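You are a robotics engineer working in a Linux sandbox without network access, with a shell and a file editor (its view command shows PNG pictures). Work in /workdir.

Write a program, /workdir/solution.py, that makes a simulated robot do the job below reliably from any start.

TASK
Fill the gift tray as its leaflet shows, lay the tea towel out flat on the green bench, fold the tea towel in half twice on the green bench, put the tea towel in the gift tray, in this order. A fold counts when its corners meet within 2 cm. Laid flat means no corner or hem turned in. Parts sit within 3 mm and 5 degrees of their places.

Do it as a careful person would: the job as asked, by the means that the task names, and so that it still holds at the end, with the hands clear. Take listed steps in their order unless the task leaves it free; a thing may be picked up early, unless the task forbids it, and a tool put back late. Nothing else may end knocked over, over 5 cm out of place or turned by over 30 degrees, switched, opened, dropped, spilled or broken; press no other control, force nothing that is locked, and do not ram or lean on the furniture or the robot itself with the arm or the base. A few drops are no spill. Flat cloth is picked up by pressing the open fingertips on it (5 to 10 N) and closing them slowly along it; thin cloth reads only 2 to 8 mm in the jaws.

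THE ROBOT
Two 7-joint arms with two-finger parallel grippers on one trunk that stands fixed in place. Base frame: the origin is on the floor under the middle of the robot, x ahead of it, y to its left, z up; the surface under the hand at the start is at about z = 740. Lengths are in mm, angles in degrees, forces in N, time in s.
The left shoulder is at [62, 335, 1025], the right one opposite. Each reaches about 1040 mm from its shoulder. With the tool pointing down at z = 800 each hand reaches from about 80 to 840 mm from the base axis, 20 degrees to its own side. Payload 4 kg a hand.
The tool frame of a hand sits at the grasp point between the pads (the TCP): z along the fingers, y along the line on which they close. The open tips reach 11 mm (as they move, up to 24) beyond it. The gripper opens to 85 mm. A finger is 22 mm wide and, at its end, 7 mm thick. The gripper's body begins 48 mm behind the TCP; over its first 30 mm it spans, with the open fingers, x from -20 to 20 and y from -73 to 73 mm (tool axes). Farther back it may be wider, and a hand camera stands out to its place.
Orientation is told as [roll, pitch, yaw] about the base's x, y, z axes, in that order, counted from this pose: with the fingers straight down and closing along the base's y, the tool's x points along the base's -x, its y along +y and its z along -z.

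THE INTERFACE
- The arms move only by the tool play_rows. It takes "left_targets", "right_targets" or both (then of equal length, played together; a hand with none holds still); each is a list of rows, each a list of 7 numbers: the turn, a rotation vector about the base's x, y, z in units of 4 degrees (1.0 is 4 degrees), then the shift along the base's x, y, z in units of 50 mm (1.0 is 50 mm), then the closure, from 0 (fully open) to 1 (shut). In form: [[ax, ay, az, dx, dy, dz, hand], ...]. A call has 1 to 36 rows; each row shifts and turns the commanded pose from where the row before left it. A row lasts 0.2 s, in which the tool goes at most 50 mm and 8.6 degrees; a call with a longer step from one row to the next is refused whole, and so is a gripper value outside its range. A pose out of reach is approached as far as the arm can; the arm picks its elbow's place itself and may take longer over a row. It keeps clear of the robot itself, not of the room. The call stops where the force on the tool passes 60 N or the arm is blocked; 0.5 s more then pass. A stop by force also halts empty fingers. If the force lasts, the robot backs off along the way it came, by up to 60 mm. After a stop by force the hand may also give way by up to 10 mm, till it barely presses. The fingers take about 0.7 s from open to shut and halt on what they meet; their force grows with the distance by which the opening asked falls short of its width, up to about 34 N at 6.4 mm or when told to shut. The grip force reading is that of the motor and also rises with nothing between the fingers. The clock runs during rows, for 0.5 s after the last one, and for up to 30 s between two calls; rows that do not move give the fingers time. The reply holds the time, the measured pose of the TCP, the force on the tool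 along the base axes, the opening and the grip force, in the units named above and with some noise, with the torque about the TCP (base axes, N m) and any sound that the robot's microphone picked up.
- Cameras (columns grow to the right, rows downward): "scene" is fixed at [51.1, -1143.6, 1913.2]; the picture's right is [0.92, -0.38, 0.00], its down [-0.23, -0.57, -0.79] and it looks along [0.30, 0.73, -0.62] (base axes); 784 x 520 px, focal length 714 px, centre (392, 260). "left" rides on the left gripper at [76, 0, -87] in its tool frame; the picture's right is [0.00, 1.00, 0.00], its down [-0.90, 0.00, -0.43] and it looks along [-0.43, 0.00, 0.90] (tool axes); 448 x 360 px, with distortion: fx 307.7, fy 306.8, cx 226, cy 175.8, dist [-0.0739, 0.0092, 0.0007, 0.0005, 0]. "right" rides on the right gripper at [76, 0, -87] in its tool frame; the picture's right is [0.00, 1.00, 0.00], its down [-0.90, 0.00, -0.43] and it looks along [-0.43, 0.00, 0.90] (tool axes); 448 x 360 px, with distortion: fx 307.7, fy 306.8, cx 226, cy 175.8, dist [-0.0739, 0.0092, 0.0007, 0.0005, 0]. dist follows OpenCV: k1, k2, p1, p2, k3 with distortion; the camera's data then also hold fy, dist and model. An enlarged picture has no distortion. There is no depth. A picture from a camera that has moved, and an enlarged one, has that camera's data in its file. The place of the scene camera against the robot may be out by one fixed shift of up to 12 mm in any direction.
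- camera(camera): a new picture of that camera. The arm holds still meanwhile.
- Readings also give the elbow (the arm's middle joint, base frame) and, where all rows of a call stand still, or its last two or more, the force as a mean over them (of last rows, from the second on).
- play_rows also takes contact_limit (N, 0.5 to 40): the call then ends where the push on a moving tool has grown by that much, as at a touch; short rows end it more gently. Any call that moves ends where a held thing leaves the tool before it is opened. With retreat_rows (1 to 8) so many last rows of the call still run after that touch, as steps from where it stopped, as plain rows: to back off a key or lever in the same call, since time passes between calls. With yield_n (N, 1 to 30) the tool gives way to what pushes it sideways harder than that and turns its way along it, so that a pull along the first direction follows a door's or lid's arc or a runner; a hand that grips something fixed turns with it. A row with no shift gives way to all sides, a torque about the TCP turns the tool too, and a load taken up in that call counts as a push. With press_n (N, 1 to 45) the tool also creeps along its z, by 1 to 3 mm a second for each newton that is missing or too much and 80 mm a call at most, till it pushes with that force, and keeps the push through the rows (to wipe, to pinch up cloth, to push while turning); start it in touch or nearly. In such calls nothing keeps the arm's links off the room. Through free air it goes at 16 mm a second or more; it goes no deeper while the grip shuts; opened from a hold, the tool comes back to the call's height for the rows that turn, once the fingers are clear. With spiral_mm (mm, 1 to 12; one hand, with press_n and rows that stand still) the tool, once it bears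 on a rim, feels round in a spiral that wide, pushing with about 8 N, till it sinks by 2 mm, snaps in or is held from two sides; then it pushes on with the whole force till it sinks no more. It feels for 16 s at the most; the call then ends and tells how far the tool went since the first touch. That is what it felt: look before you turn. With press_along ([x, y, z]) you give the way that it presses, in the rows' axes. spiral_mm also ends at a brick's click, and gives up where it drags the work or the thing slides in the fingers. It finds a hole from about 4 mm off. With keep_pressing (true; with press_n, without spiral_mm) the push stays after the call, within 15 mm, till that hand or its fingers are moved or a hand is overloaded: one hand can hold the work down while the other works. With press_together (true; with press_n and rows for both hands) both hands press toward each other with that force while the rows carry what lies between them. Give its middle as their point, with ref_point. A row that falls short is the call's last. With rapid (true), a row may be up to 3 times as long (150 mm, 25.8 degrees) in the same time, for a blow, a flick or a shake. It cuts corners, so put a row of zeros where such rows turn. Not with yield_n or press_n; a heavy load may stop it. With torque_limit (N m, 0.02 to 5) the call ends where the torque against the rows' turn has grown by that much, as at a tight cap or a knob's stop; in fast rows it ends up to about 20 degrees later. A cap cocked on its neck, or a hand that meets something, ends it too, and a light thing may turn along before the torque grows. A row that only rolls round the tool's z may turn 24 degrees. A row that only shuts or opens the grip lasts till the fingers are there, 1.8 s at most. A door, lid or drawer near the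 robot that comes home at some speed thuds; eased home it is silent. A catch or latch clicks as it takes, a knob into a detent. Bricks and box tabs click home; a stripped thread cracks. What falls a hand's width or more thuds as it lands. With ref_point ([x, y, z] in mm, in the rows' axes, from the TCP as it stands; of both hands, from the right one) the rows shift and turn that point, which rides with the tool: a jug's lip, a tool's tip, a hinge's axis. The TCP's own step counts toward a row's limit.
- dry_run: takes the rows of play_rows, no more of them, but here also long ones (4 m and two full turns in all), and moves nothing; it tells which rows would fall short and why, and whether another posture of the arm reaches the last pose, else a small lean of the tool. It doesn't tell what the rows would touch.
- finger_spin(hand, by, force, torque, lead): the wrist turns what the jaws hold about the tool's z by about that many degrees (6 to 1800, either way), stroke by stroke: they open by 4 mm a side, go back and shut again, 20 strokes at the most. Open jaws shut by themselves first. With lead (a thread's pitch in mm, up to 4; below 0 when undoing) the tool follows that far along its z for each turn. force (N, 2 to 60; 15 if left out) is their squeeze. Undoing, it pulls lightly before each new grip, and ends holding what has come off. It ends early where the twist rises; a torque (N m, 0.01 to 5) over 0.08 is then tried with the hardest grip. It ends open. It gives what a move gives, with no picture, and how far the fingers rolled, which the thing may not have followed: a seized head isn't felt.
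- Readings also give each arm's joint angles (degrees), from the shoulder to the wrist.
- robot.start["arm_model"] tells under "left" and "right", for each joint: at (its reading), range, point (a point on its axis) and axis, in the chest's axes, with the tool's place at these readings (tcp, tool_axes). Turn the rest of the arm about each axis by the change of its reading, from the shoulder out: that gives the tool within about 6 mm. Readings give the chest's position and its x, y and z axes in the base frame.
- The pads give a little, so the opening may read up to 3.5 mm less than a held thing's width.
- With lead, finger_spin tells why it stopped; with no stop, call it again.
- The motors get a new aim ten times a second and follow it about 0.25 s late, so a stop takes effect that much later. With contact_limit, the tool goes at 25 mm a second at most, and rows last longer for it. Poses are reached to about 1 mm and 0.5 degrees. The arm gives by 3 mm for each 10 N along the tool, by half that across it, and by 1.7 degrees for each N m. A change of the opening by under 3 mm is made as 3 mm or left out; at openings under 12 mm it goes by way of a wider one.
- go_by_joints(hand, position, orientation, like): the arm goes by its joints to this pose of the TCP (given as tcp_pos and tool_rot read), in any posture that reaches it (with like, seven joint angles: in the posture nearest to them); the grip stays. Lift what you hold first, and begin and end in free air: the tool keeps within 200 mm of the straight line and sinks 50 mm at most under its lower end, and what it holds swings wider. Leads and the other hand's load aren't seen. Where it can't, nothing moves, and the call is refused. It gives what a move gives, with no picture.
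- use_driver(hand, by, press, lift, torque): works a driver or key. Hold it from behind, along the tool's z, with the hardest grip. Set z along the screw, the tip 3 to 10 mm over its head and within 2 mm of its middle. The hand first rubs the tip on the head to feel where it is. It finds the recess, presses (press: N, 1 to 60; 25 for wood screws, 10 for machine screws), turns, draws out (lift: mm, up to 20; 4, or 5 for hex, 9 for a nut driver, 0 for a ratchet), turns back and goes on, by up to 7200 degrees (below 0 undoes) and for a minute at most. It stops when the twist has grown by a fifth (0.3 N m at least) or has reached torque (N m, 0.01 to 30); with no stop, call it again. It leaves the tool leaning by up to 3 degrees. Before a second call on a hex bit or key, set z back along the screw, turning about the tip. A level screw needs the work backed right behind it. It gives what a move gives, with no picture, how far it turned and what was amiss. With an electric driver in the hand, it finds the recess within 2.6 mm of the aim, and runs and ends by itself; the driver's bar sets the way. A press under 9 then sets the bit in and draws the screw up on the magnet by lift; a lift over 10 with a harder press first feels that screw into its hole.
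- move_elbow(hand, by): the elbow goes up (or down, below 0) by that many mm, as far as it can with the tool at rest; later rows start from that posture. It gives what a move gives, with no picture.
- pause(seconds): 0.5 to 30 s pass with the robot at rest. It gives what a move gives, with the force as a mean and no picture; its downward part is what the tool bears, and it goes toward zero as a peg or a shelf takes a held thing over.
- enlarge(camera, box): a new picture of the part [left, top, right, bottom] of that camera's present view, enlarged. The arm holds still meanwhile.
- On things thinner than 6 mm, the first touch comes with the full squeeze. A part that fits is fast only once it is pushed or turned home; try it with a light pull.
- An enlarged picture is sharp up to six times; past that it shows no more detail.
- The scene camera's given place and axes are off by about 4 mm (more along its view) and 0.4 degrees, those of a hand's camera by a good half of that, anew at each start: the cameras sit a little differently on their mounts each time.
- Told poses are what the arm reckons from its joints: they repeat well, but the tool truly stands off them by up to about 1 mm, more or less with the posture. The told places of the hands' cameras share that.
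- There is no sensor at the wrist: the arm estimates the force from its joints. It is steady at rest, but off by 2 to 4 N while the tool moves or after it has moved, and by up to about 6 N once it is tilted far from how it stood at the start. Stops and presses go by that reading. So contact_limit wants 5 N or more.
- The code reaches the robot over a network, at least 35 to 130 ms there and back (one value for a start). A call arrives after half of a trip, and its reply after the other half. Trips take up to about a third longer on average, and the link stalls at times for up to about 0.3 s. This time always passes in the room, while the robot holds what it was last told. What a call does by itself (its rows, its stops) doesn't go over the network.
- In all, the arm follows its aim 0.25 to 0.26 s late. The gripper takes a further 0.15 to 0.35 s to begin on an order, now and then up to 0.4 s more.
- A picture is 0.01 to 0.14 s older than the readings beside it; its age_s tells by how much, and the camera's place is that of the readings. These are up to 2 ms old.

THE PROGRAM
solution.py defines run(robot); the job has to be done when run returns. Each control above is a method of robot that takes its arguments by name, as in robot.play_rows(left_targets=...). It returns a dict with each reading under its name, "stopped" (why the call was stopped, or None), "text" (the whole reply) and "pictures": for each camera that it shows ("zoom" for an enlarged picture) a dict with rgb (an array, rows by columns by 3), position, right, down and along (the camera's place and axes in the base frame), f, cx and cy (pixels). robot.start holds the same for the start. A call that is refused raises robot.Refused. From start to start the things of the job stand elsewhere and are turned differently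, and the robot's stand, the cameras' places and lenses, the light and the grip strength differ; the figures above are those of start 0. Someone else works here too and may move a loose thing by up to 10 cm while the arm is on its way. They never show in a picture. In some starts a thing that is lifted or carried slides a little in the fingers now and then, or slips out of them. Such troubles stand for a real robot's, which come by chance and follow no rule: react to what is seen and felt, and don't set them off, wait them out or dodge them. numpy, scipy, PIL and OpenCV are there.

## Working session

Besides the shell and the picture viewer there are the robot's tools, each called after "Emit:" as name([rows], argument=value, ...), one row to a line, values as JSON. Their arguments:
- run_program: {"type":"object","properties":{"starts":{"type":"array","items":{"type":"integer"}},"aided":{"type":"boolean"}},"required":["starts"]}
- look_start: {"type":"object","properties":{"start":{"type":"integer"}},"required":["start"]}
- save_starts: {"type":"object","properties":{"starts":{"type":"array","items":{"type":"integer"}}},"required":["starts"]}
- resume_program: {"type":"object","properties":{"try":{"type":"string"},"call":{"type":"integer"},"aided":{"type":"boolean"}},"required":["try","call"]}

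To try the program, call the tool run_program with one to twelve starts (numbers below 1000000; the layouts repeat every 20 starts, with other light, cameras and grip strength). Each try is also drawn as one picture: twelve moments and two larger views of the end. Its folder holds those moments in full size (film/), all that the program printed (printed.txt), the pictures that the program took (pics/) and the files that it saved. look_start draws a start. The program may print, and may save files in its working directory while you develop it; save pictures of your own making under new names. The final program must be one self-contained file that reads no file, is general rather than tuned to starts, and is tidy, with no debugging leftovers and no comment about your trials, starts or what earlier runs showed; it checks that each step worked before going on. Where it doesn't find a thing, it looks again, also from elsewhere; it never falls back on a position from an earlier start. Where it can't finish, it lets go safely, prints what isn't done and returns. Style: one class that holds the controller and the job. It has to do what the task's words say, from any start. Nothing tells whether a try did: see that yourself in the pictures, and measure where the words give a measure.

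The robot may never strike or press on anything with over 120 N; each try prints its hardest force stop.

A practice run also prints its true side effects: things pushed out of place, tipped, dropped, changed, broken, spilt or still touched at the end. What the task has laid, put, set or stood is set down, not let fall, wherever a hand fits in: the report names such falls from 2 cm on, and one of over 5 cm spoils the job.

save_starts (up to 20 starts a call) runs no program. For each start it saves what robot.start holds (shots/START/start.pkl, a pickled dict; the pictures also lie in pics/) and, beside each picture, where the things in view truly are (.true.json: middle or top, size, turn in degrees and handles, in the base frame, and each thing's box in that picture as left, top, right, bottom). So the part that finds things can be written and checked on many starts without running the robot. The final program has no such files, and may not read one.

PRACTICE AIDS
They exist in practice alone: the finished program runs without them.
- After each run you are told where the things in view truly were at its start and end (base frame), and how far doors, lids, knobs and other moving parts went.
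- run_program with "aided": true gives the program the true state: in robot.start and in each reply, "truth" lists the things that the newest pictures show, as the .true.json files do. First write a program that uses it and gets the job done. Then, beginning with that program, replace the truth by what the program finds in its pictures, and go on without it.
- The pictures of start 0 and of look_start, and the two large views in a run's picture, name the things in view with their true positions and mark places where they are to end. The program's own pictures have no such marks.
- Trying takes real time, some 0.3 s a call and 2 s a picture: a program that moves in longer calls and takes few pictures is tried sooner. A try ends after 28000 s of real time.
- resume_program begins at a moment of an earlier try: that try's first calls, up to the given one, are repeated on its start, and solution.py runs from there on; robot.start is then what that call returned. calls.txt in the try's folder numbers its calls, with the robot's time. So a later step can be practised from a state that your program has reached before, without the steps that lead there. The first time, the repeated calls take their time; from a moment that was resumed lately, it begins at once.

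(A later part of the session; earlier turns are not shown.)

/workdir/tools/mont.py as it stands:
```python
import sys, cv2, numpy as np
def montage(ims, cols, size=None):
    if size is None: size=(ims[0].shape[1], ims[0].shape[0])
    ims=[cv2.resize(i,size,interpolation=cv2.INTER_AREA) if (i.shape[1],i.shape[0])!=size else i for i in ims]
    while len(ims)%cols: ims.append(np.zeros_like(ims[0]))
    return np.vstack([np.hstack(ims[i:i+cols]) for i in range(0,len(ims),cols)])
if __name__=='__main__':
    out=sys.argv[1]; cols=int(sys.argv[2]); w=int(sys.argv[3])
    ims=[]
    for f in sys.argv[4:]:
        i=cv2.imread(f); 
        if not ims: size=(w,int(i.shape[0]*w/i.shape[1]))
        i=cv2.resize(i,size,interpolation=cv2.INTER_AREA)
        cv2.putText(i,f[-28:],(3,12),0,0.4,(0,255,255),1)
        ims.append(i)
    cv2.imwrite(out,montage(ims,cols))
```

Emit:
run_program(starts=[19,9], aided=true)

```text
start 19: the program ran to its end; ended at 279 s after 241 calls; force stops 0; side effects: none; picture: runs/006_start19/film.png
truly, at the start (base frame, mm): gift tray middle [478.0, 324.0, 755.0], turned 98.0 degrees; candle tin middle [584.0, 43.0, 761.0], turned -75.0 degrees; match jar middle [512.0, 37.0, 769.0], turned -50.0 degrees; beeswax votive middle [280.0, 103.0, 765.0], turned 15.0 degrees; tin lid middle [431.0, 86.0, 746.0], turned -98.0 degrees; jar cork middle [344.0, 45.0, 751.0], turned -2.0 degrees; tea towel middle [362.0, -158.0, 760.0], its own corners [[493.0, -72.0, 762.0], [474.0, -175.0, 741.0], [251.0, -197.0, 741.0], [315.0, -79.0, 752.0]], 23% lying open; green bench top [588.0, -244.0, 740.0], turned -90.0 degrees; gift tray top [483.0, 286.0, 744.0], turned 98.0 degrees; gift tray leaflet middle [785.0, 79.0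, 873.0], turned -101.0 degrees
truly, at the end (base frame, mm): gift tray middle [479.0, 324.0, 755.0], turned 97.0 degrees; candle tin middle [386.0, 408.0, 769.0], turned -35.0 degrees; match jar middle [484.0, 418.0, 791.0], turned -48.0 degrees; beeswax votive middle [280.0, 103.0, 765.0], turned 15.0 degrees; tin lid middle [390.0, 317.0, 750.0], turned 105.0 degrees; jar cork middle [459.0, 351.0, 755.0], turned -82.0 degrees; tea towel middle [362.0, -158.0, 760.0], its own corners [[493.0, -72.0, 762.0], [474.0, -175.0, 741.0], [251.0, -197.0, 741.0], [315.0, -79.0, 752.0]], 23% lying open; green bench top [588.0, -244.0, 740.0], turned -90.0 degrees; gift tray top [484.0, 286.0, 744.0], turned 97.0 degrees; yellow t-shirt middle [472.0, -568.0, 775.0], its own corners (two of the hem, then the upper outer ends) [[392.0, -564.0, 743.0], [468.0, -546.0, 742.0], [490.0, -667.0, 741.0], [412.0, -496.0, 743.0]], the middle of its top edge [565.0, -621.0, 742.0], 17% lying open
CRASH on.py", line 722, in run
    try: experiment(j)
         ~~~~~~~~~~^^^
  File "solution.py", line 744, in experiment
    j.fill_tray()
    ~~~~~~~~~~~^^
  File "solution.py", line 527, in fill_tray
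    raise Failed(f"the {name} is not in its place")
<run_path>.Failed: the votive is not in its place

start 9: the program ran to its end; ended at 252 s after 222 calls; force stops 0; side effects: none; picture: runs/006_start9/film.png
truly, at the start (base frame, mm): gift tray middle [412.0, 346.0, 755.0], turned -94.0 degrees; candle tin middle [548.0, 129.0, 761.0], turned -102.0 degrees; match jar middle [315.0, 144.0, 769.0], turned 77.0 degrees; beeswax votive middle [243.0, 84.0, 765.0], turned 124.0 degrees; tin lid middle [444.0, 99.0, 746.0], turned -137.0 degrees; jar cork middle [224.0, 189.0, 751.0], turned -23.0 degrees; tea towel middle [335.0, -98.0, 759.0], its own corners [[468.0, -8.0, 750.0], [442.0, -95.0, 741.0], [256.0, -148.0, 741.0], [293.0, -19.0, 762.0]], 25% lying open; green bench top [538.0, -194.0, 740.0], turned -90.0 degrees; gift tray top [414.0, 384.0, 744.0], turned -94.0 degrees; gift tray leaflet middle [701.0, 295.0, 873.0], turned -91.0 degrees
truly, at the end (base frame, mm): gift tray middle [415.0, 348.0, 755.0], turned -93.0 degrees; candle tin middle [492.0, 248.0, 769.0], turned -107.0 degrees; match jar middle [406.0, 261.0, 782.0], turned 65.0 degrees; beeswax votive middle [295.0, 69.0, 765.0], turned 117.0 degrees; tin lid middle [492.0, 248.0, 787.0], turned -146.0 degrees; jar cork middle [390.0, 227.0, 776.0], turned -96.0 degrees; tea towel middle [335.0, -98.0, 759.0], its own corners [[468.0, -8.0, 750.0], [442.0, -95.0, 741.0], [256.0, -148.0, 741.0], [293.0, -19.0, 762.0]], 25% lying open; green bench top [538.0, -194.0, 740.0], turned -90.0 degrees; gift tray top [417.0, 386.0, 744.0], turned -93.0 degrees; yellow t-shirt middle [422.0, -518.0, 775.0], its own corners (two of the hem, then the upper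 outer ends) [[342.0, -514.0, 743.0], [418.0, -496.0, 742.0], [440.0, -617.0, 741.0], [362.0, -446.0, 743.0]], the middle of its top edge [515.0, -571.0, 742.0], 17% lying open
CRASH on.py", line 722, in run
    try: experiment(j)
         ~~~~~~~~~~^^^
  File "solution.py", line 744, in experiment
    j.fill_tray()
    ~~~~~~~~~~~^^
  File "solution.py", line 527, in fill_tray
    raise Failed(f"the {name} is not in its place")
<run_path>.Failed: the votive is not in its place
```

```bash
cd /workdir; grep -v saved runs/006_start19/log.txt | cut -c1-260 | head -75
```

```text
[1 t1]  L p[503.7 203.9 1029.1] a[0 0 0] F[-0.1 -0.1 0.0] o85.2 g0.1 j7=145 R p[522.2 -147.7 1014.6] a[0 0 0] F[0.1 0.4 0.3] o85.2 g0.1 j7=142 
[2 t4]  L p[449.9 239.8 1108.8] a[90 0 0] F[-0.9 1.4 0.4] o85.2 g0.1 j7=70 R p[470.0 -170.5 1110.6] a[-90 0 0] F[-1.2 1.0 0.6] o85.2 g0.1 j7=62 
[5 t6]  L p[449.5 89.8 1110.0] a[90 0 0] F[0.2 0.8 0.3] o85.2 g0.1 j7=48 R p[469.6 -370.1 1109.6] a[-90 0 0] F[-0.5 0.0 0.8] o85.2 g0.0 j7=92 
[8 t8]  L p[450.0 -60.7 1109.9] a[90 0 0] F[-0.4 1.9 0.1] o85.2 g0.0 j7=35 R p[470.1 -420.2 1110.5] a[-90 0 0] F[-0.9 1.0 1.5] o85.2 g0.0 j7=99 
# tray 0.82 [476. 320.  97.]
# front 234.0 wall 494.0
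# spot tin [[0.16, 698.0, 140.0], [0.37, 744.0, -110.0], [0.84, 580.0, 40.0], [0.08, 228.0, -274.0], [0.66, 580.0, 40.0]]
# spot lid [[0.0, 280.0, 140.0], [0.0, 270.0, -614.0], [0.96, 430.0, 84.0], [0.0, 276.0, -272.0], [0.96, 430.0, 82.0]]
# spot jar [[0.0, 316.0, 196.0], [0.45, 330.0, -90.0], [0.79, 510.0, 34.0], [0.11, 282.0, -260.0], [0.76, 510.0, 34.0]]
# spot cork [[0.1, 336.0, 444.0], [0.0, 260.0, -612.0], [0.96, 342.0, 44.0], [0.02, 274.0, -262.0], [0.97, 342.0, 42.0]]
# spot votive [[0.0, 372.0, 396.0], [0.02, 418.0, -468.0], [0.59, 280.0, 100.0], [0.11, 534.0, -720.0], [0.49, 276.0, 102.0]]
# stock [476. 320.  97.] {'tin': array([580.,  40., 782.]), 'lid': array([430.,  84., 752.]), 'jar': array([510.,  34., 798.]), 'cork': array([342.,  42., 762.]), 'votive': array([280., 100., 790.])}
# plan tin [(np.float64(3.698008222579956), array([50.,  0.,  0.]), array([90.,  0.,  0.])), (np.float64(1.4512905955314637), array([50., -8.,  0.]), array([90., -8.,  0.])), (np.float64(-0.24442000389099117), array([ 40., -15.,   0.]), array([ 90., -15.,   0.
# travel left [580.  40. 880.] [50.  0.  0.] [40.]
[10 t15]  L p[580.1 41.1 1109.7] a[50 0 0] F[-2.2 1.2 -0.7] o85.2 g0.0 j7=93 
[11 t17]  L p[580.6 39.8 880.5] a[50 0 0] F[-1.3 1.7 -0.7] o85.2 g0.1 j7=83 
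# spot tin [[0.87, 580.0, 42.0]]
# over tin [581.3  43.6 782. ] 1.0
# TRUE tin [584.0, 43.0, 761.0] [740.0, 782.0] tilt 0 yaw -75.0
[14 t18]  L p[581.1 42.9 810.3] a[50 0 0] F[0.2 1.7 1.6] o70.4 g0.0 j7=81 
# near tin [581.6  43.7 782. ] 1.0
[16 t19]  L p[581.8 44.7 811.2] a[50 0 0] F[0.2 2.2 1.1] o70.4 g0.1 j7=81 
[17 t21] {'contact_limit': 7} L p[581.6 43.5 782.7] a[50 0 0] F[0.2 1.1 0.6] o70.4 g0.2 j7=81 
[18 t23]  L p[581.4 43.1 783.0] a[50 0 0] F[-0.4 1.1 0.7] o50.0 g33.9 j7=81 
[19 t23]  L p[581.5 43.2 783.0] a[50 0 0] F[-0.3 1.2 0.9] o50.0 g33.1 j7=81 
[20 t24]  L p[581.5 43.2 783.0] a[50 0 0] F[-0.2 0.8 0.6] o50.0 g33.7 j7=81 
# held tin [579.1  45.1 782. ] 0.8703703703703703 tool [0.1 3.  1. ] dz 0.039526149157609325
# TRUE tin [582.0, 44.0, 761.0] [740.0, 782.0] tilt 0 yaw -74.0
# mount [-0. -3.  0.]
[22 t26]  L p[581.1 43.0 875.2] a[50 0 0] F[-1.0 1.6 -2.3] o50.0 g33.7 j7=84 
# travel left [454.2 407.5 875. ] [90.  0.  0.] [32.5]
[23 t30]  L p[462.2 381.2 875.1] a[87 0 0] F[-0.6 2.2 -0.3] o50.0 g33.1 j7=82 the left upper arm leant on something, up to 39 N | stops so far: 1 | stopped in row 10 (left hand): the arm was blocked (upper arm on something outside); the commanded pose is now t
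[24 t31]  L p[462.3 381.2 875.2] a[87 0 0] F[-0.6 2.4 0.4] o85.2 g0.0 j7=82 R p[470.2 -418.9 1110.9] a[-90 0 0] F[0.0 1.2 0.1] o85.2 g0.1 j7=99 stops so far: 1
[25 t32]  L p[462.2 381.0 930.7] a[87 0 0] F[-1.1 0.8 0.5] o85.2 g0.1 j7=86 stops so far: 1
[26 t34]  L p[450.4 239.7 1109.9] a[90 0 0] F[-0.2 2.4 -0.1] o85.2 g0.0 j7=68 R p[470.3 -169.4 1109.4] a[-90 0 0] F[-0.5 0.1 1.3] o85.2 g0.1 j7=62 stops so far: 1
[29 t36]  L p[450.2 90.1 1109.1] a[90 0 0] F[0.2 1.7 -1.2] o85.2 g0.1 j7=46 R p[469.3 -370.8 1110.3] a[-90 0 0] F[-1.3 1.6 0.0] o85.2 g0.1 j7=92 stops so far: 1
[32 t38]  L p[449.3 -59.7 1110.2] a[90 0 0] F[-0.9 2.3 0.6] o85.2 g0.1 j7=34 R p[470.6 -420.0 1109.7] a[-90 0 0] F[0.2 0.8 0.6] o85.2 g0.0 j7=99 stops so far: 1
# tray 0.77 [480. 320.  97.]
# front 234.0 wall 494.0
# spot tin [[0.59, 466.0, 398.0], [0.37, 742.0, -110.0], [0.52, 466.0, 404.0], [0.09, 228.0, -274.0], [0.31, 244.0, 346.0]]
# spot lid [[0.0, 280.0, 142.0], [0.0, 268.0, -612.0], [0.97, 432.0, 84.0], [0.0, 276.0, -274.0], [0.96, 432.0, 82.0]]
# spot jar [[0.0, 248.0, 460.0], [0.45, 328.0, -90.0], [0.79, 512.0, 36.0], [0.04, 278.0, -254.0], [0.8, 514.0, 36.0]]
# spot cork [[0.1, 338.0, 444.0], [0.0, 258.0, -610.0], [0.96, 344.0, 44.0], [0.02, 272.0, -264.0], [0.97, 346.0, 44.0]]
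# spot votive [[0.0, 374.0, 396.0], [0.01, 420.0, -468.0], [0.6, 284.0, 102.0], [0.17, 530.0, -720.0], [0.48, 280.0, 104.0]]
# stock [480. 320.  97.] {'tin': array([466., 398., 782.]), 'lid': array([432.,  84., 752.]), 'jar': array([514.,  36., 798.]), 'cork': array([346.,  44., 762.]), 'votive': array([284., 102., 790.])}
# plan tin [(np.float64(1.7718174576759338), array([90.,  0.,  0.]), array([90.,  0.,  0.])), (np.float64(-0.3045198225975037), array([80., -8.,  0.]), array([90., -8.,  0.])), (np.float64(-1.9386798810958863), array([ 80., -15.,   0.]), array([ 90., -15.,   0
# travel left [466. 398. 880.] [90.  0.  0.] [40.]
[34 t45]  L p[466.1 399.1 1110.0] a[90 0 0] F[-2.0 1.3 0.0] o85.2 g0.1 j7=92 stops so far: 1
[35 t47]  L p[466.7 396.7 879.7] a[90 0 0] F[-1.1 1.2 0.2] o85.2 g0.1 j7=82 stops so far: 1
# spot tin [[0.65, 462.0, 394.0]]
# over tin [462.9 389.7 782. ] 1.0
# TRUE tin [463.0, 383.0, 783.0] [762.0, 804.0] tilt 0 yaw -36.0
[38 t49]  L p[466.7 390.6 834.2] a[89 0 0] F[-1.1 1.4 0.9] o70.4 g0.2 j7=81 the left upper arm leant on something, up to 38 N | hardest press of base, trunk or arm so far: 34 N | stops so far: 2 | stopped in row 3 (left hand): the arm was blocked (upper arm on
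# near tin [461.7 393.8 782. ] 0.8555555555555555
[40 t50]  L p[460.8 393.7 811.2] a[90 0 0] F[-0.5 2.3 -0.2] o70.4 g0.1 j7=80 hardest press of base, trunk or arm so far: 34 N | stops so far: 2
[41 t52] {'contact_limit': 7} L p[463.6 392.9 786.3] a[90 0 -1] F[-0.9 1.6 1.1] o70.4 g0.1 j7=78 the left upper arm leant on something, up to 30 N | hardest press of base, trunk or arm so far: 34 N | stops so far: 2
[42 t54]  L p[463.9 392.9 785.3] a[90 0 0] F[-0.5 2.3 0.5] o50.0 g33.2 j7=78 the left upper arm leant on something, up to 26 N | hardest press of base, trunk or arm so far: 34 N | stops so far: 2
[43 t55]  L p[463.9 392.8 785.3] a[90 0 0] F[-0.5 2.2 0.5] o50.0 g33.2 j7=78 the left upper arm leant on something, up to 20 N | hardest press of base, trunk or arm so far: 34 N | stops so far: 2
[44 t56]  L p[463.9 392.8 785.3] a[90 0 0] F[-0.3 2.2 0.4] o50.0 g33.7 j7=78 the left upper arm leant on something, up to 20 N | hardest press of base, trunk or arm so far: 34 N | stops so far: 2
# held tin [462.9 394.4 785.3] 0.7407407407407407 tool [-1.6  1.  -0. ] dz 3.3453332241207363
# TRUE tin [464.0, 382.0, 783.0] [762.0, 805.0] tilt 0 yaw -37.0
# mount [ 0.  -4.1  3.4]
[46 t57]  L p[462.5 393.5 804.0] a[90 0 0] F[-0.6 1.6 -0.6] o50.0 g33.3 j7=79 the left upper arm leant on something, up to 42 N | hardest press of base, trunk or arm so far: 40 N | stops so far: 3 | stopped in row 3 (left hand): the arm was blocked; the comman
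[47 t58]  L p[462.5 393.5 804.0] a[90 0 0] F[-0.3 1.5 -0.1] o85.2 g0.0 j7=79 R p[470.8 -418.9 1110.2] a[-90 0 0] F[-0.3 -0.5 1.1] o85.2 g0.1 j7=99 hardest press of base, trunk or arm so far: 40 N | stops so far: 3
[48 t60]  L p[462.4 393.2 930.2] a[90 0 0] F[-0.7 1.8 -0.7] o85.2 g0.0 j7=86 hardest press of base, trunk or arm so far: 40 N | stops so far: 3
[49 t62]  L p[449.3 240.4 1110.4] a[90 0 0] F[-0.5 1.8 -0.9] o85.2 g0.2 j7=69 R p[469.9 -169.3 1109.7] a[-90 0 0] F[-1.7 0.2 1.4] o85.2 g0.0 j7=62 hardest press of base, trunk or arm so far: 40 N | stops so far: 3
[52 t64]  L p[450.6 89.7 1109.3] a[90 0 0] F[-1.6 2.3 -0.2] o85.2 g0.1 j7=47 R p[469.7 -371.2 1110.5] a[-90 0 0] F[-0.6 0.5 0.7] o85.2 g0.0 j7=92 hardest press of base, trunk or arm so far: 40 N | stops so far: 3
[55 t66]  L p[449.7 -60.1 1109.8] a[90 0 0] F[-0.5 0.9 0.5] o85.2 g0.0 j7=35 R p[470.0 -419.6 1110.1] a[-90 0 0] F[-0.2 0.9 0.1] o85.2 g0.0 j7=99 hardest press of base, trunk or arm so far: 40 N | stops so far: 3
# tray 0.77 [480.  320.   97.5]
# front 236.0 wall 492.0
# spot tin [[0.58, 466.0, 396.0], [0.37, 742.0, -110.0], [0.51, 466.0, 400.0], [0.08, 226.0, -274.0], [0.36, 244.0, 340.0]]
# spot lid [[0.0, 286.0, 142.0], [0.0, 270.0, -612.0], [0.96, 434.0, 84.0], [0.0, 276.0, -274.0], [0.96, 434.0, 80.0]]
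# spot jar [[0.0, 530.0, 410.0], [0.46, 330.0, -90.0], [0.78, 512.0, 34.0], [0.04, 278.0, -254.0], [0.8, 514.0, 34.0]]
# spot cork [[0.11, 340.0, 442.0], [0.0, 258.0, -610.0], [0.96, 346.0, 44.0], [0.02, 270.0, -266.0], [0.97, 348.0, 42.0]]
# spot votive [[0.0, 376.0, 394.0], [0.03, 418.0, -468.0], [0.61, 286.0, 100.0], [0.1, 536.0, -720.0], [0.52, 282.0, 104.0]]
```

```bash
cd /workdir; grep -E '^# (over|near|held|mount|mouth|slide|touch|pressed|TRUE|plan)|press_n|lick|leant' runs/006_start9/log.txt | sed 's/np.float64//g; s/array//g' | cut -c1-230 | head -60; cd runs/006_start9; python3 ../../tools/mont.py ../../view/a.png 6 300 $(ls *ring.jpg | head -24)
```

```text
# plan tin [((3.159723782539368), ([140.,   0.,   0.]), ([110.,   0.,   0.])), ((1.536632239818573), ([50., -8.,  0.]), ([90., -8.,  0.])), ((-0.16996385335922248), ([ 50., -15.,   0.]), ([ 90., -15.,   0.]))]
# over tin [549.9 131.5 782. ] 1.0
# TRUE tin [548.0, 129.0, 761.0] [740.0, 782.0] tilt 0 yaw -102.0
# near tin [549.6 130.8 782. ] 0.6444444444444445
# held tin [549.6 133.4 778.1] 0.8888888888888888 tool [-1.9 -2.4  4.8] dz -3.8812871676823306
# TRUE tin [549.0, 130.0, 761.0] [740.0, 782.0] tilt 0 yaw -102.0
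# mount [ 0.   2.4 -3.9]
# plan tin [((3.545394492149353), ([90.,  0.,  0.]), ([90.,  0.,  0.])), ((1.2790806341171266), ([90., -8.,  0.]), ([90., -8.,  0.])), ((-0.3991822838783263), ([ 90., -15.,   0.]), ([ 90., -15.,   0.]))]
# over tin [529.1 128.2 782. ] 1.0
# TRUE tin [528.0, 126.0, 761.0] [740.0, 782.0] tilt 0 yaw -106.0
# near tin [529.1 128.5 782. ] 1.0
# held tin [529.2 128.1 782.7] 0.8518518518518519 tool [ 0.6 -0.5  0.1] dz 0.7240682755468697
# TRUE tin [528.0, 126.0, 761.0] [740.0, 782.0] tilt 0 yaw -106.0
# mount [ 0.   2.8 -3.2]
# mouth tin [489.7 248.3 759. ] 1.0 tray frame [92.  84.3]
# slide [-0.5  0.3  1.2] 0.8703703703703703
# touch, high by -0.32023653498333715
[52 t62] {'press_n': 8, 'press_along': [0.0, 0.0, -1.0]} L p[491.1 248.4 790.6] a[90 0 0] F[0.2 1.5 5.9] o49.2 g36.0 j7=52 
# pressed, high by -0.4202365349833599
# TRUE tin [491.0, 246.0, 769.0] [748.0, 790.0] tilt 0 yaw -107.0
# plan lid [((16.8), ([90.,  0.,  0.]), ([90.,  0.,  0.]))]
# over lid [444.5 100.3 752. ] 1.0
# TRUE lid [444.0, 99.0, 746.0] [740.0, 752.0] tilt 0 yaw -137.0
# near lid [444.2 100.5 752. ] 1.0
# held lid [443.4 104.1 748.3] 1.0 tool [-3.7 -0.5 13.6] dz -3.6801095589173656
# TRUE lid [443.0, 98.0, 746.0] [740.0, 752.0] tilt 0 yaw -137.0
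# mouth lid [491.6 248.5 789. ] 1.0 tray frame [93.3 82.6]
# slide [-0.3  0.1 -0.2] 1.0
# touch, high by 1.7557702388130565
[78 t89] {'press_n': 30, 'press_along': [0.0, 0.0, -1.0]} L p[491.9 247.1 790.1] a[90 0 0] F[-4.0 1.3 22.0] o55.2 g31.7 j7=52 heard: snap
# pressed, high by -11.64422976118692
# TRUE lid [492.0, 246.0, 787.0] [781.0, 793.0] tilt 0 yaw -146.0
# plan jar [((14.935760498046875), ([90.,  0.,  0.]), ([90.,  0.,  0.]))]
# over jar [315.6 146.3 798. ] 0.9888888888888889
# TRUE jar [315.0, 144.0, 769.0] [740.0, 798.0] tilt 0 yaw 77.0
# near jar [315.6 146.5 798. ] 1.0
# held jar [315.9 151.5 795.6] 0.7592592592592593 tool [-4.7 -0.8  0.7] dz -2.3880673491462403
# TRUE jar [315.0, 144.0, 769.0] [740.0, 798.0] tilt 0 yaw 77.0
# mouth jar [406.7 253.9 759. ] 1.0 tray frame [92.4 -2.5]
# slide [-1.8 -2.2  2.7] 0.7222222222222222
# touch, high by 12.161116704117376
[104 t117] {'press_n': 8, 'press_along': [0.0, 0.0, -1.0]} L p[403.6 249.3 818.1] a[90 0 0] F[-1.8 2.6 7.7] o33.6 g36.5 j7=50 
# pressed, high by 12.061116704117353
# TRUE jar [405.0, 259.0, 782.0] [747.0, 818.0] tilt 25 yaw 65.0
# plan cork [(-inf, None, ([90.,  0.,  0.])), ((13.34), ([160.,  -8.,   0.]), ([90., -8.,  0.]))]
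# over cork [223.8 188.1 762. ] 1.0
# TRUE cork [224.0, 189.0, 751.0] [740.0, 762.0] tilt 0 yaw -23.0
# near cork [223.6 187.7 762. ] 1.0
# held cork [223.7 186.1 763.3] 0.7962962962962963 tool [-0.2  1.  14.2] dz 1.3158304828884866
# TRUE cork [224.0, 187.0, 751.0] [740.0, 762.0] tilt 0 yaw -23.0
# mouth cork [392.4 236.8 805. ] 0.8222222222222222 tray frame [110.2 -15.8]
# slide [-7.1 -1.2  5.3] 0.8333333333333334
# touch, high by -3.612437988062652
[130 t147] {'press_n': 30, 'press_along': [0.0, 0.0, -1.0]} L p[392.1 223.9 802.4] a[90 -8 0] F[-3.9 0.0 26.6] o32.8 g35.5 j7=34 
# pressed, high by -34.3124379880627
# TRUE cork [390.0, 227.0, 776.0] [761.0, 792.0] tilt 14 yaw -96.0
# plan votive [((5.951659021377563), ([110.,   0.,   0.]), ([110.,   0.,   0.])), ((2.5949687576293945), ([80., -8.,  0.]), ([80., -8.,  0.])), ((0.05986409187316899), ([ 90., -15.,   0.]), ([ 90., -15.,   0.]))]
# over votive [245.   81.1 790. ] 0.7888888888888889
# TRUE votive [243.0, 84.0, 765.0] [740.0, 790.0] tilt 0 yaw 124.0
# near votive [246.6  78.7 790. ] 0.6555555555555556
```

View /workdir/view/a.png

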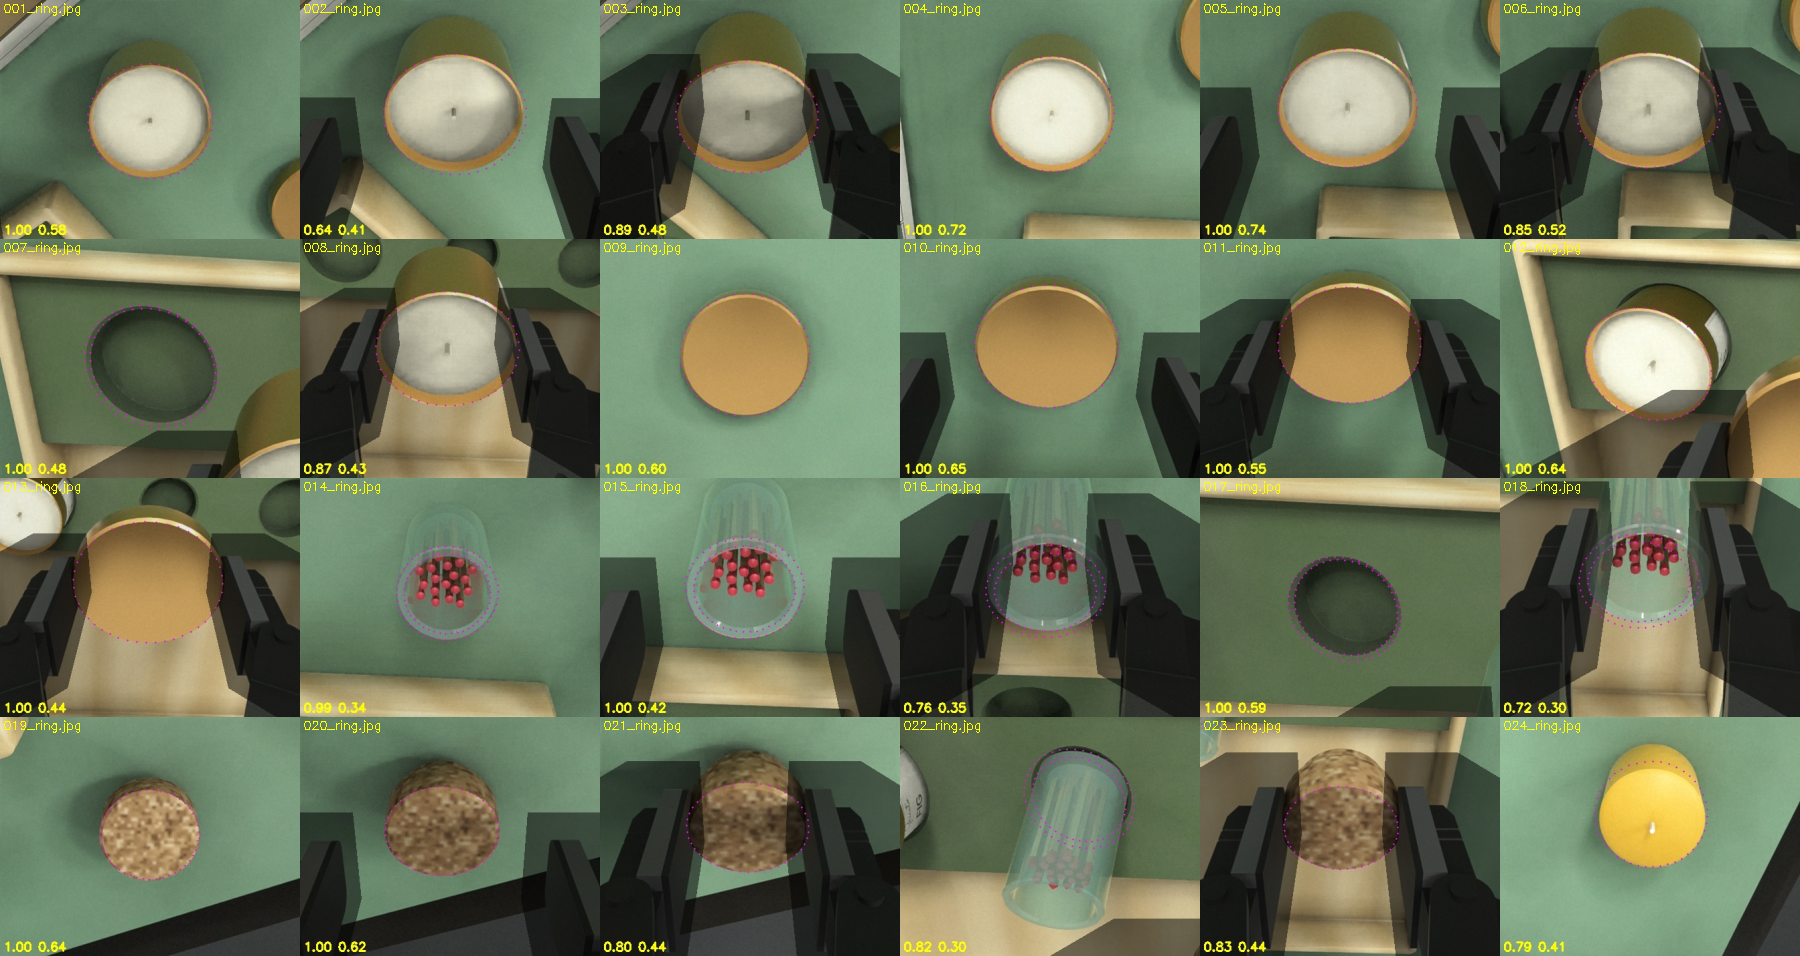

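```bash
cd /workdir; grep -v saved runs/006_start9/log.txt | sed -n '28,36p' | cut -c1-420; grep -E "stopped" runs/006_start9/log.txt | cut -c1-330 | head; grep -E '^# (mouth|touch|pressed|TRUE)|heard' runs/006_start19/log.txt | cut -c1-200 | tail -22
```

```text
# TRUE tin [549.0, 130.0, 761.0] [740.0, 782.0] tilt 0 yaw -102.0
# mount [ 0.   2.4 -3.9]
[22 t26]  L p[550.4 130.4 875.5] a[140 0 0] F[0.9 1.4 0.7] o38.8 g0.1 j7=6 stopped in row 4 (left hand): the held thing left the tool; the commanded pose is now the measured one
[23 t28]  L p[550.4 130.5 875.4] a[140 0 0] F[0.7 1.5 0.5] o85.2 g0.0 j7=6 R p[470.1 -419.4 1109.5] a[-90 0 0] F[0.0 0.9 1.4] o85.2 g0.0 j7=101 
[24 t29]  L p[549.7 130.4 930.4] a[140 0 0] F[0.7 1.6 -0.9] o85.2 g0.0 j7=8 
[25 t31]  L p[450.5 240.1 1110.0] a[90 0 0] F[-0.3 0.6 0.3] o85.2 g0.2 j7=69 R p[469.4 -170.1 1110.1] a[-90 0 0] F[-0.9 -1.5 2.8] o85.2 g0.1 j7=65 
[28 t33]  L p[450.0 90.1 1109.9] a[90 0 0] F[-0.6 1.2 -0.5] o85.2 g0.1 j7=47 R p[470.4 -370.7 1110.3] a[-90 0 0] F[0.8 -0.7 2.9] o85.2 g0.1 j7=94 
[31 t36]  L p[450.5 -59.5 1109.7] a[90 0 0] F[0.8 0.7 -0.3] o85.2 g0.0 j7=34 R p[469.9 -419.6 1110.1] a[-90 0 0] F[1.8 -0.5 3.0] o85.2 g0.1 j7=101 
# tray 0.88 [414.  346.  266.5]
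[22 t26]  L p[550.4 130.4 875.5] a[140 0 0] F[0.9 1.4 0.7] o38.8 g0.1 j7=6 stopped in row 4 (left hand): the held thing left the tool; the commanded pose is now the measured one
[51 t60] {'contact_limit': 6} L p[491.0 248.3 790.7] a[90 0 0] F[0.0 1.5 0.3] o49.2 g35.8 j7=52 stopped in row 7 (left hand): the force on the tool changed by as much as was asked; the commanded pose now lies on the row's line, as far along as the tool got
[77 t87] {'contact_limit': 6} L p[490.7 247.9 803.5] a[90 0 0] F[-0.2 0.2 1.0] o56.0 g34.1 j7=54 stopped in row 6 (left hand): the force on the tool changed by as much as was asked; the commanded pose now lies on the row's line, as far along as the tool got
[103 t115] {'contact_limit': 6} L p[403.3 249.2 818.2] a[90 0 0] F[-0.7 1.3 -0.1] o33.6 g36.1 j7=50 stopped in row 4 (left hand): the force on the tool changed by as much as was asked; the commanded pose now lies on the row's line, as far along as the tool got
[148 t167]  L p[246.1 79.1 876.6] a[110 0 0] F[0.5 1.5 1.0] o6.4 g1.8 j7=0 stopped in row 4 (left hand): the held thing left the tool; the commanded pose is now the measured one
# TRUE lid [433.0, 86.0, 746.0] [740.0, 752.0] tilt 0 yaw -98.0
# mouth lid [392.4 397.7 789. ] 0.7111111111111111 tray frame [84.9 74.5]
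# touch, high by 9.102016722748317
# pressed, high by 5.602016722748317
# TRUE lid [390.0, 317.0, 750.0] [744.0, 756.0] tilt 180 yaw 105.0
# TRUE jar [512.0, 37.0, 769.0] [740.0, 798.0] tilt 0 yaw -50.0
# TRUE jar [513.0, 37.0, 769.0] [740.0, 798.0] tilt 0 yaw -50.0
# mouth jar [472.5 419.3 759. ] 1.0 tray frame [95.4 -5.2]
# touch, high by 41.762689062344975
# pressed, high by 20.862689062344998
# TRUE jar [484.0, 418.0, 791.0] [762.0, 820.0] tilt 0 yaw -48.0
# TRUE cork [344.0, 45.0, 751.0] [740.0, 762.0] tilt 0 yaw -2.0
# TRUE cork [345.0, 45.0, 751.0] [740.0, 762.0] tilt 0 yaw -2.0
# mouth cork [471.2 407.2 805. ] 0.9555555555555556 tray frame [83.5 -2.4]
# touch, high by 19.912541439539837
# pressed, high by 19.71254143953979
# TRUE cork [459.0, 351.0, 755.0] [744.0, 766.0] tilt 180 yaw -82.0
# TRUE votive [280.0, 103.0, 765.0] [740.0, 790.0] tilt 0 yaw 15.0
# TRUE votive [280.0, 103.0, 765.0] [740.0, 790.0] tilt 0 yaw 15.0
# TRUE votive [280.0, 103.0, 765.0] [740.0, 790.0] tilt 0 yaw 15.0
# TRUE votive [280.0, 103.0, 765.0] [740.0, 790.0] tilt 0 yaw 15.0
# TRUE votive [280.0, 103.0, 765.0] [740.0, 790.0] tilt 0 yaw 15.0
```

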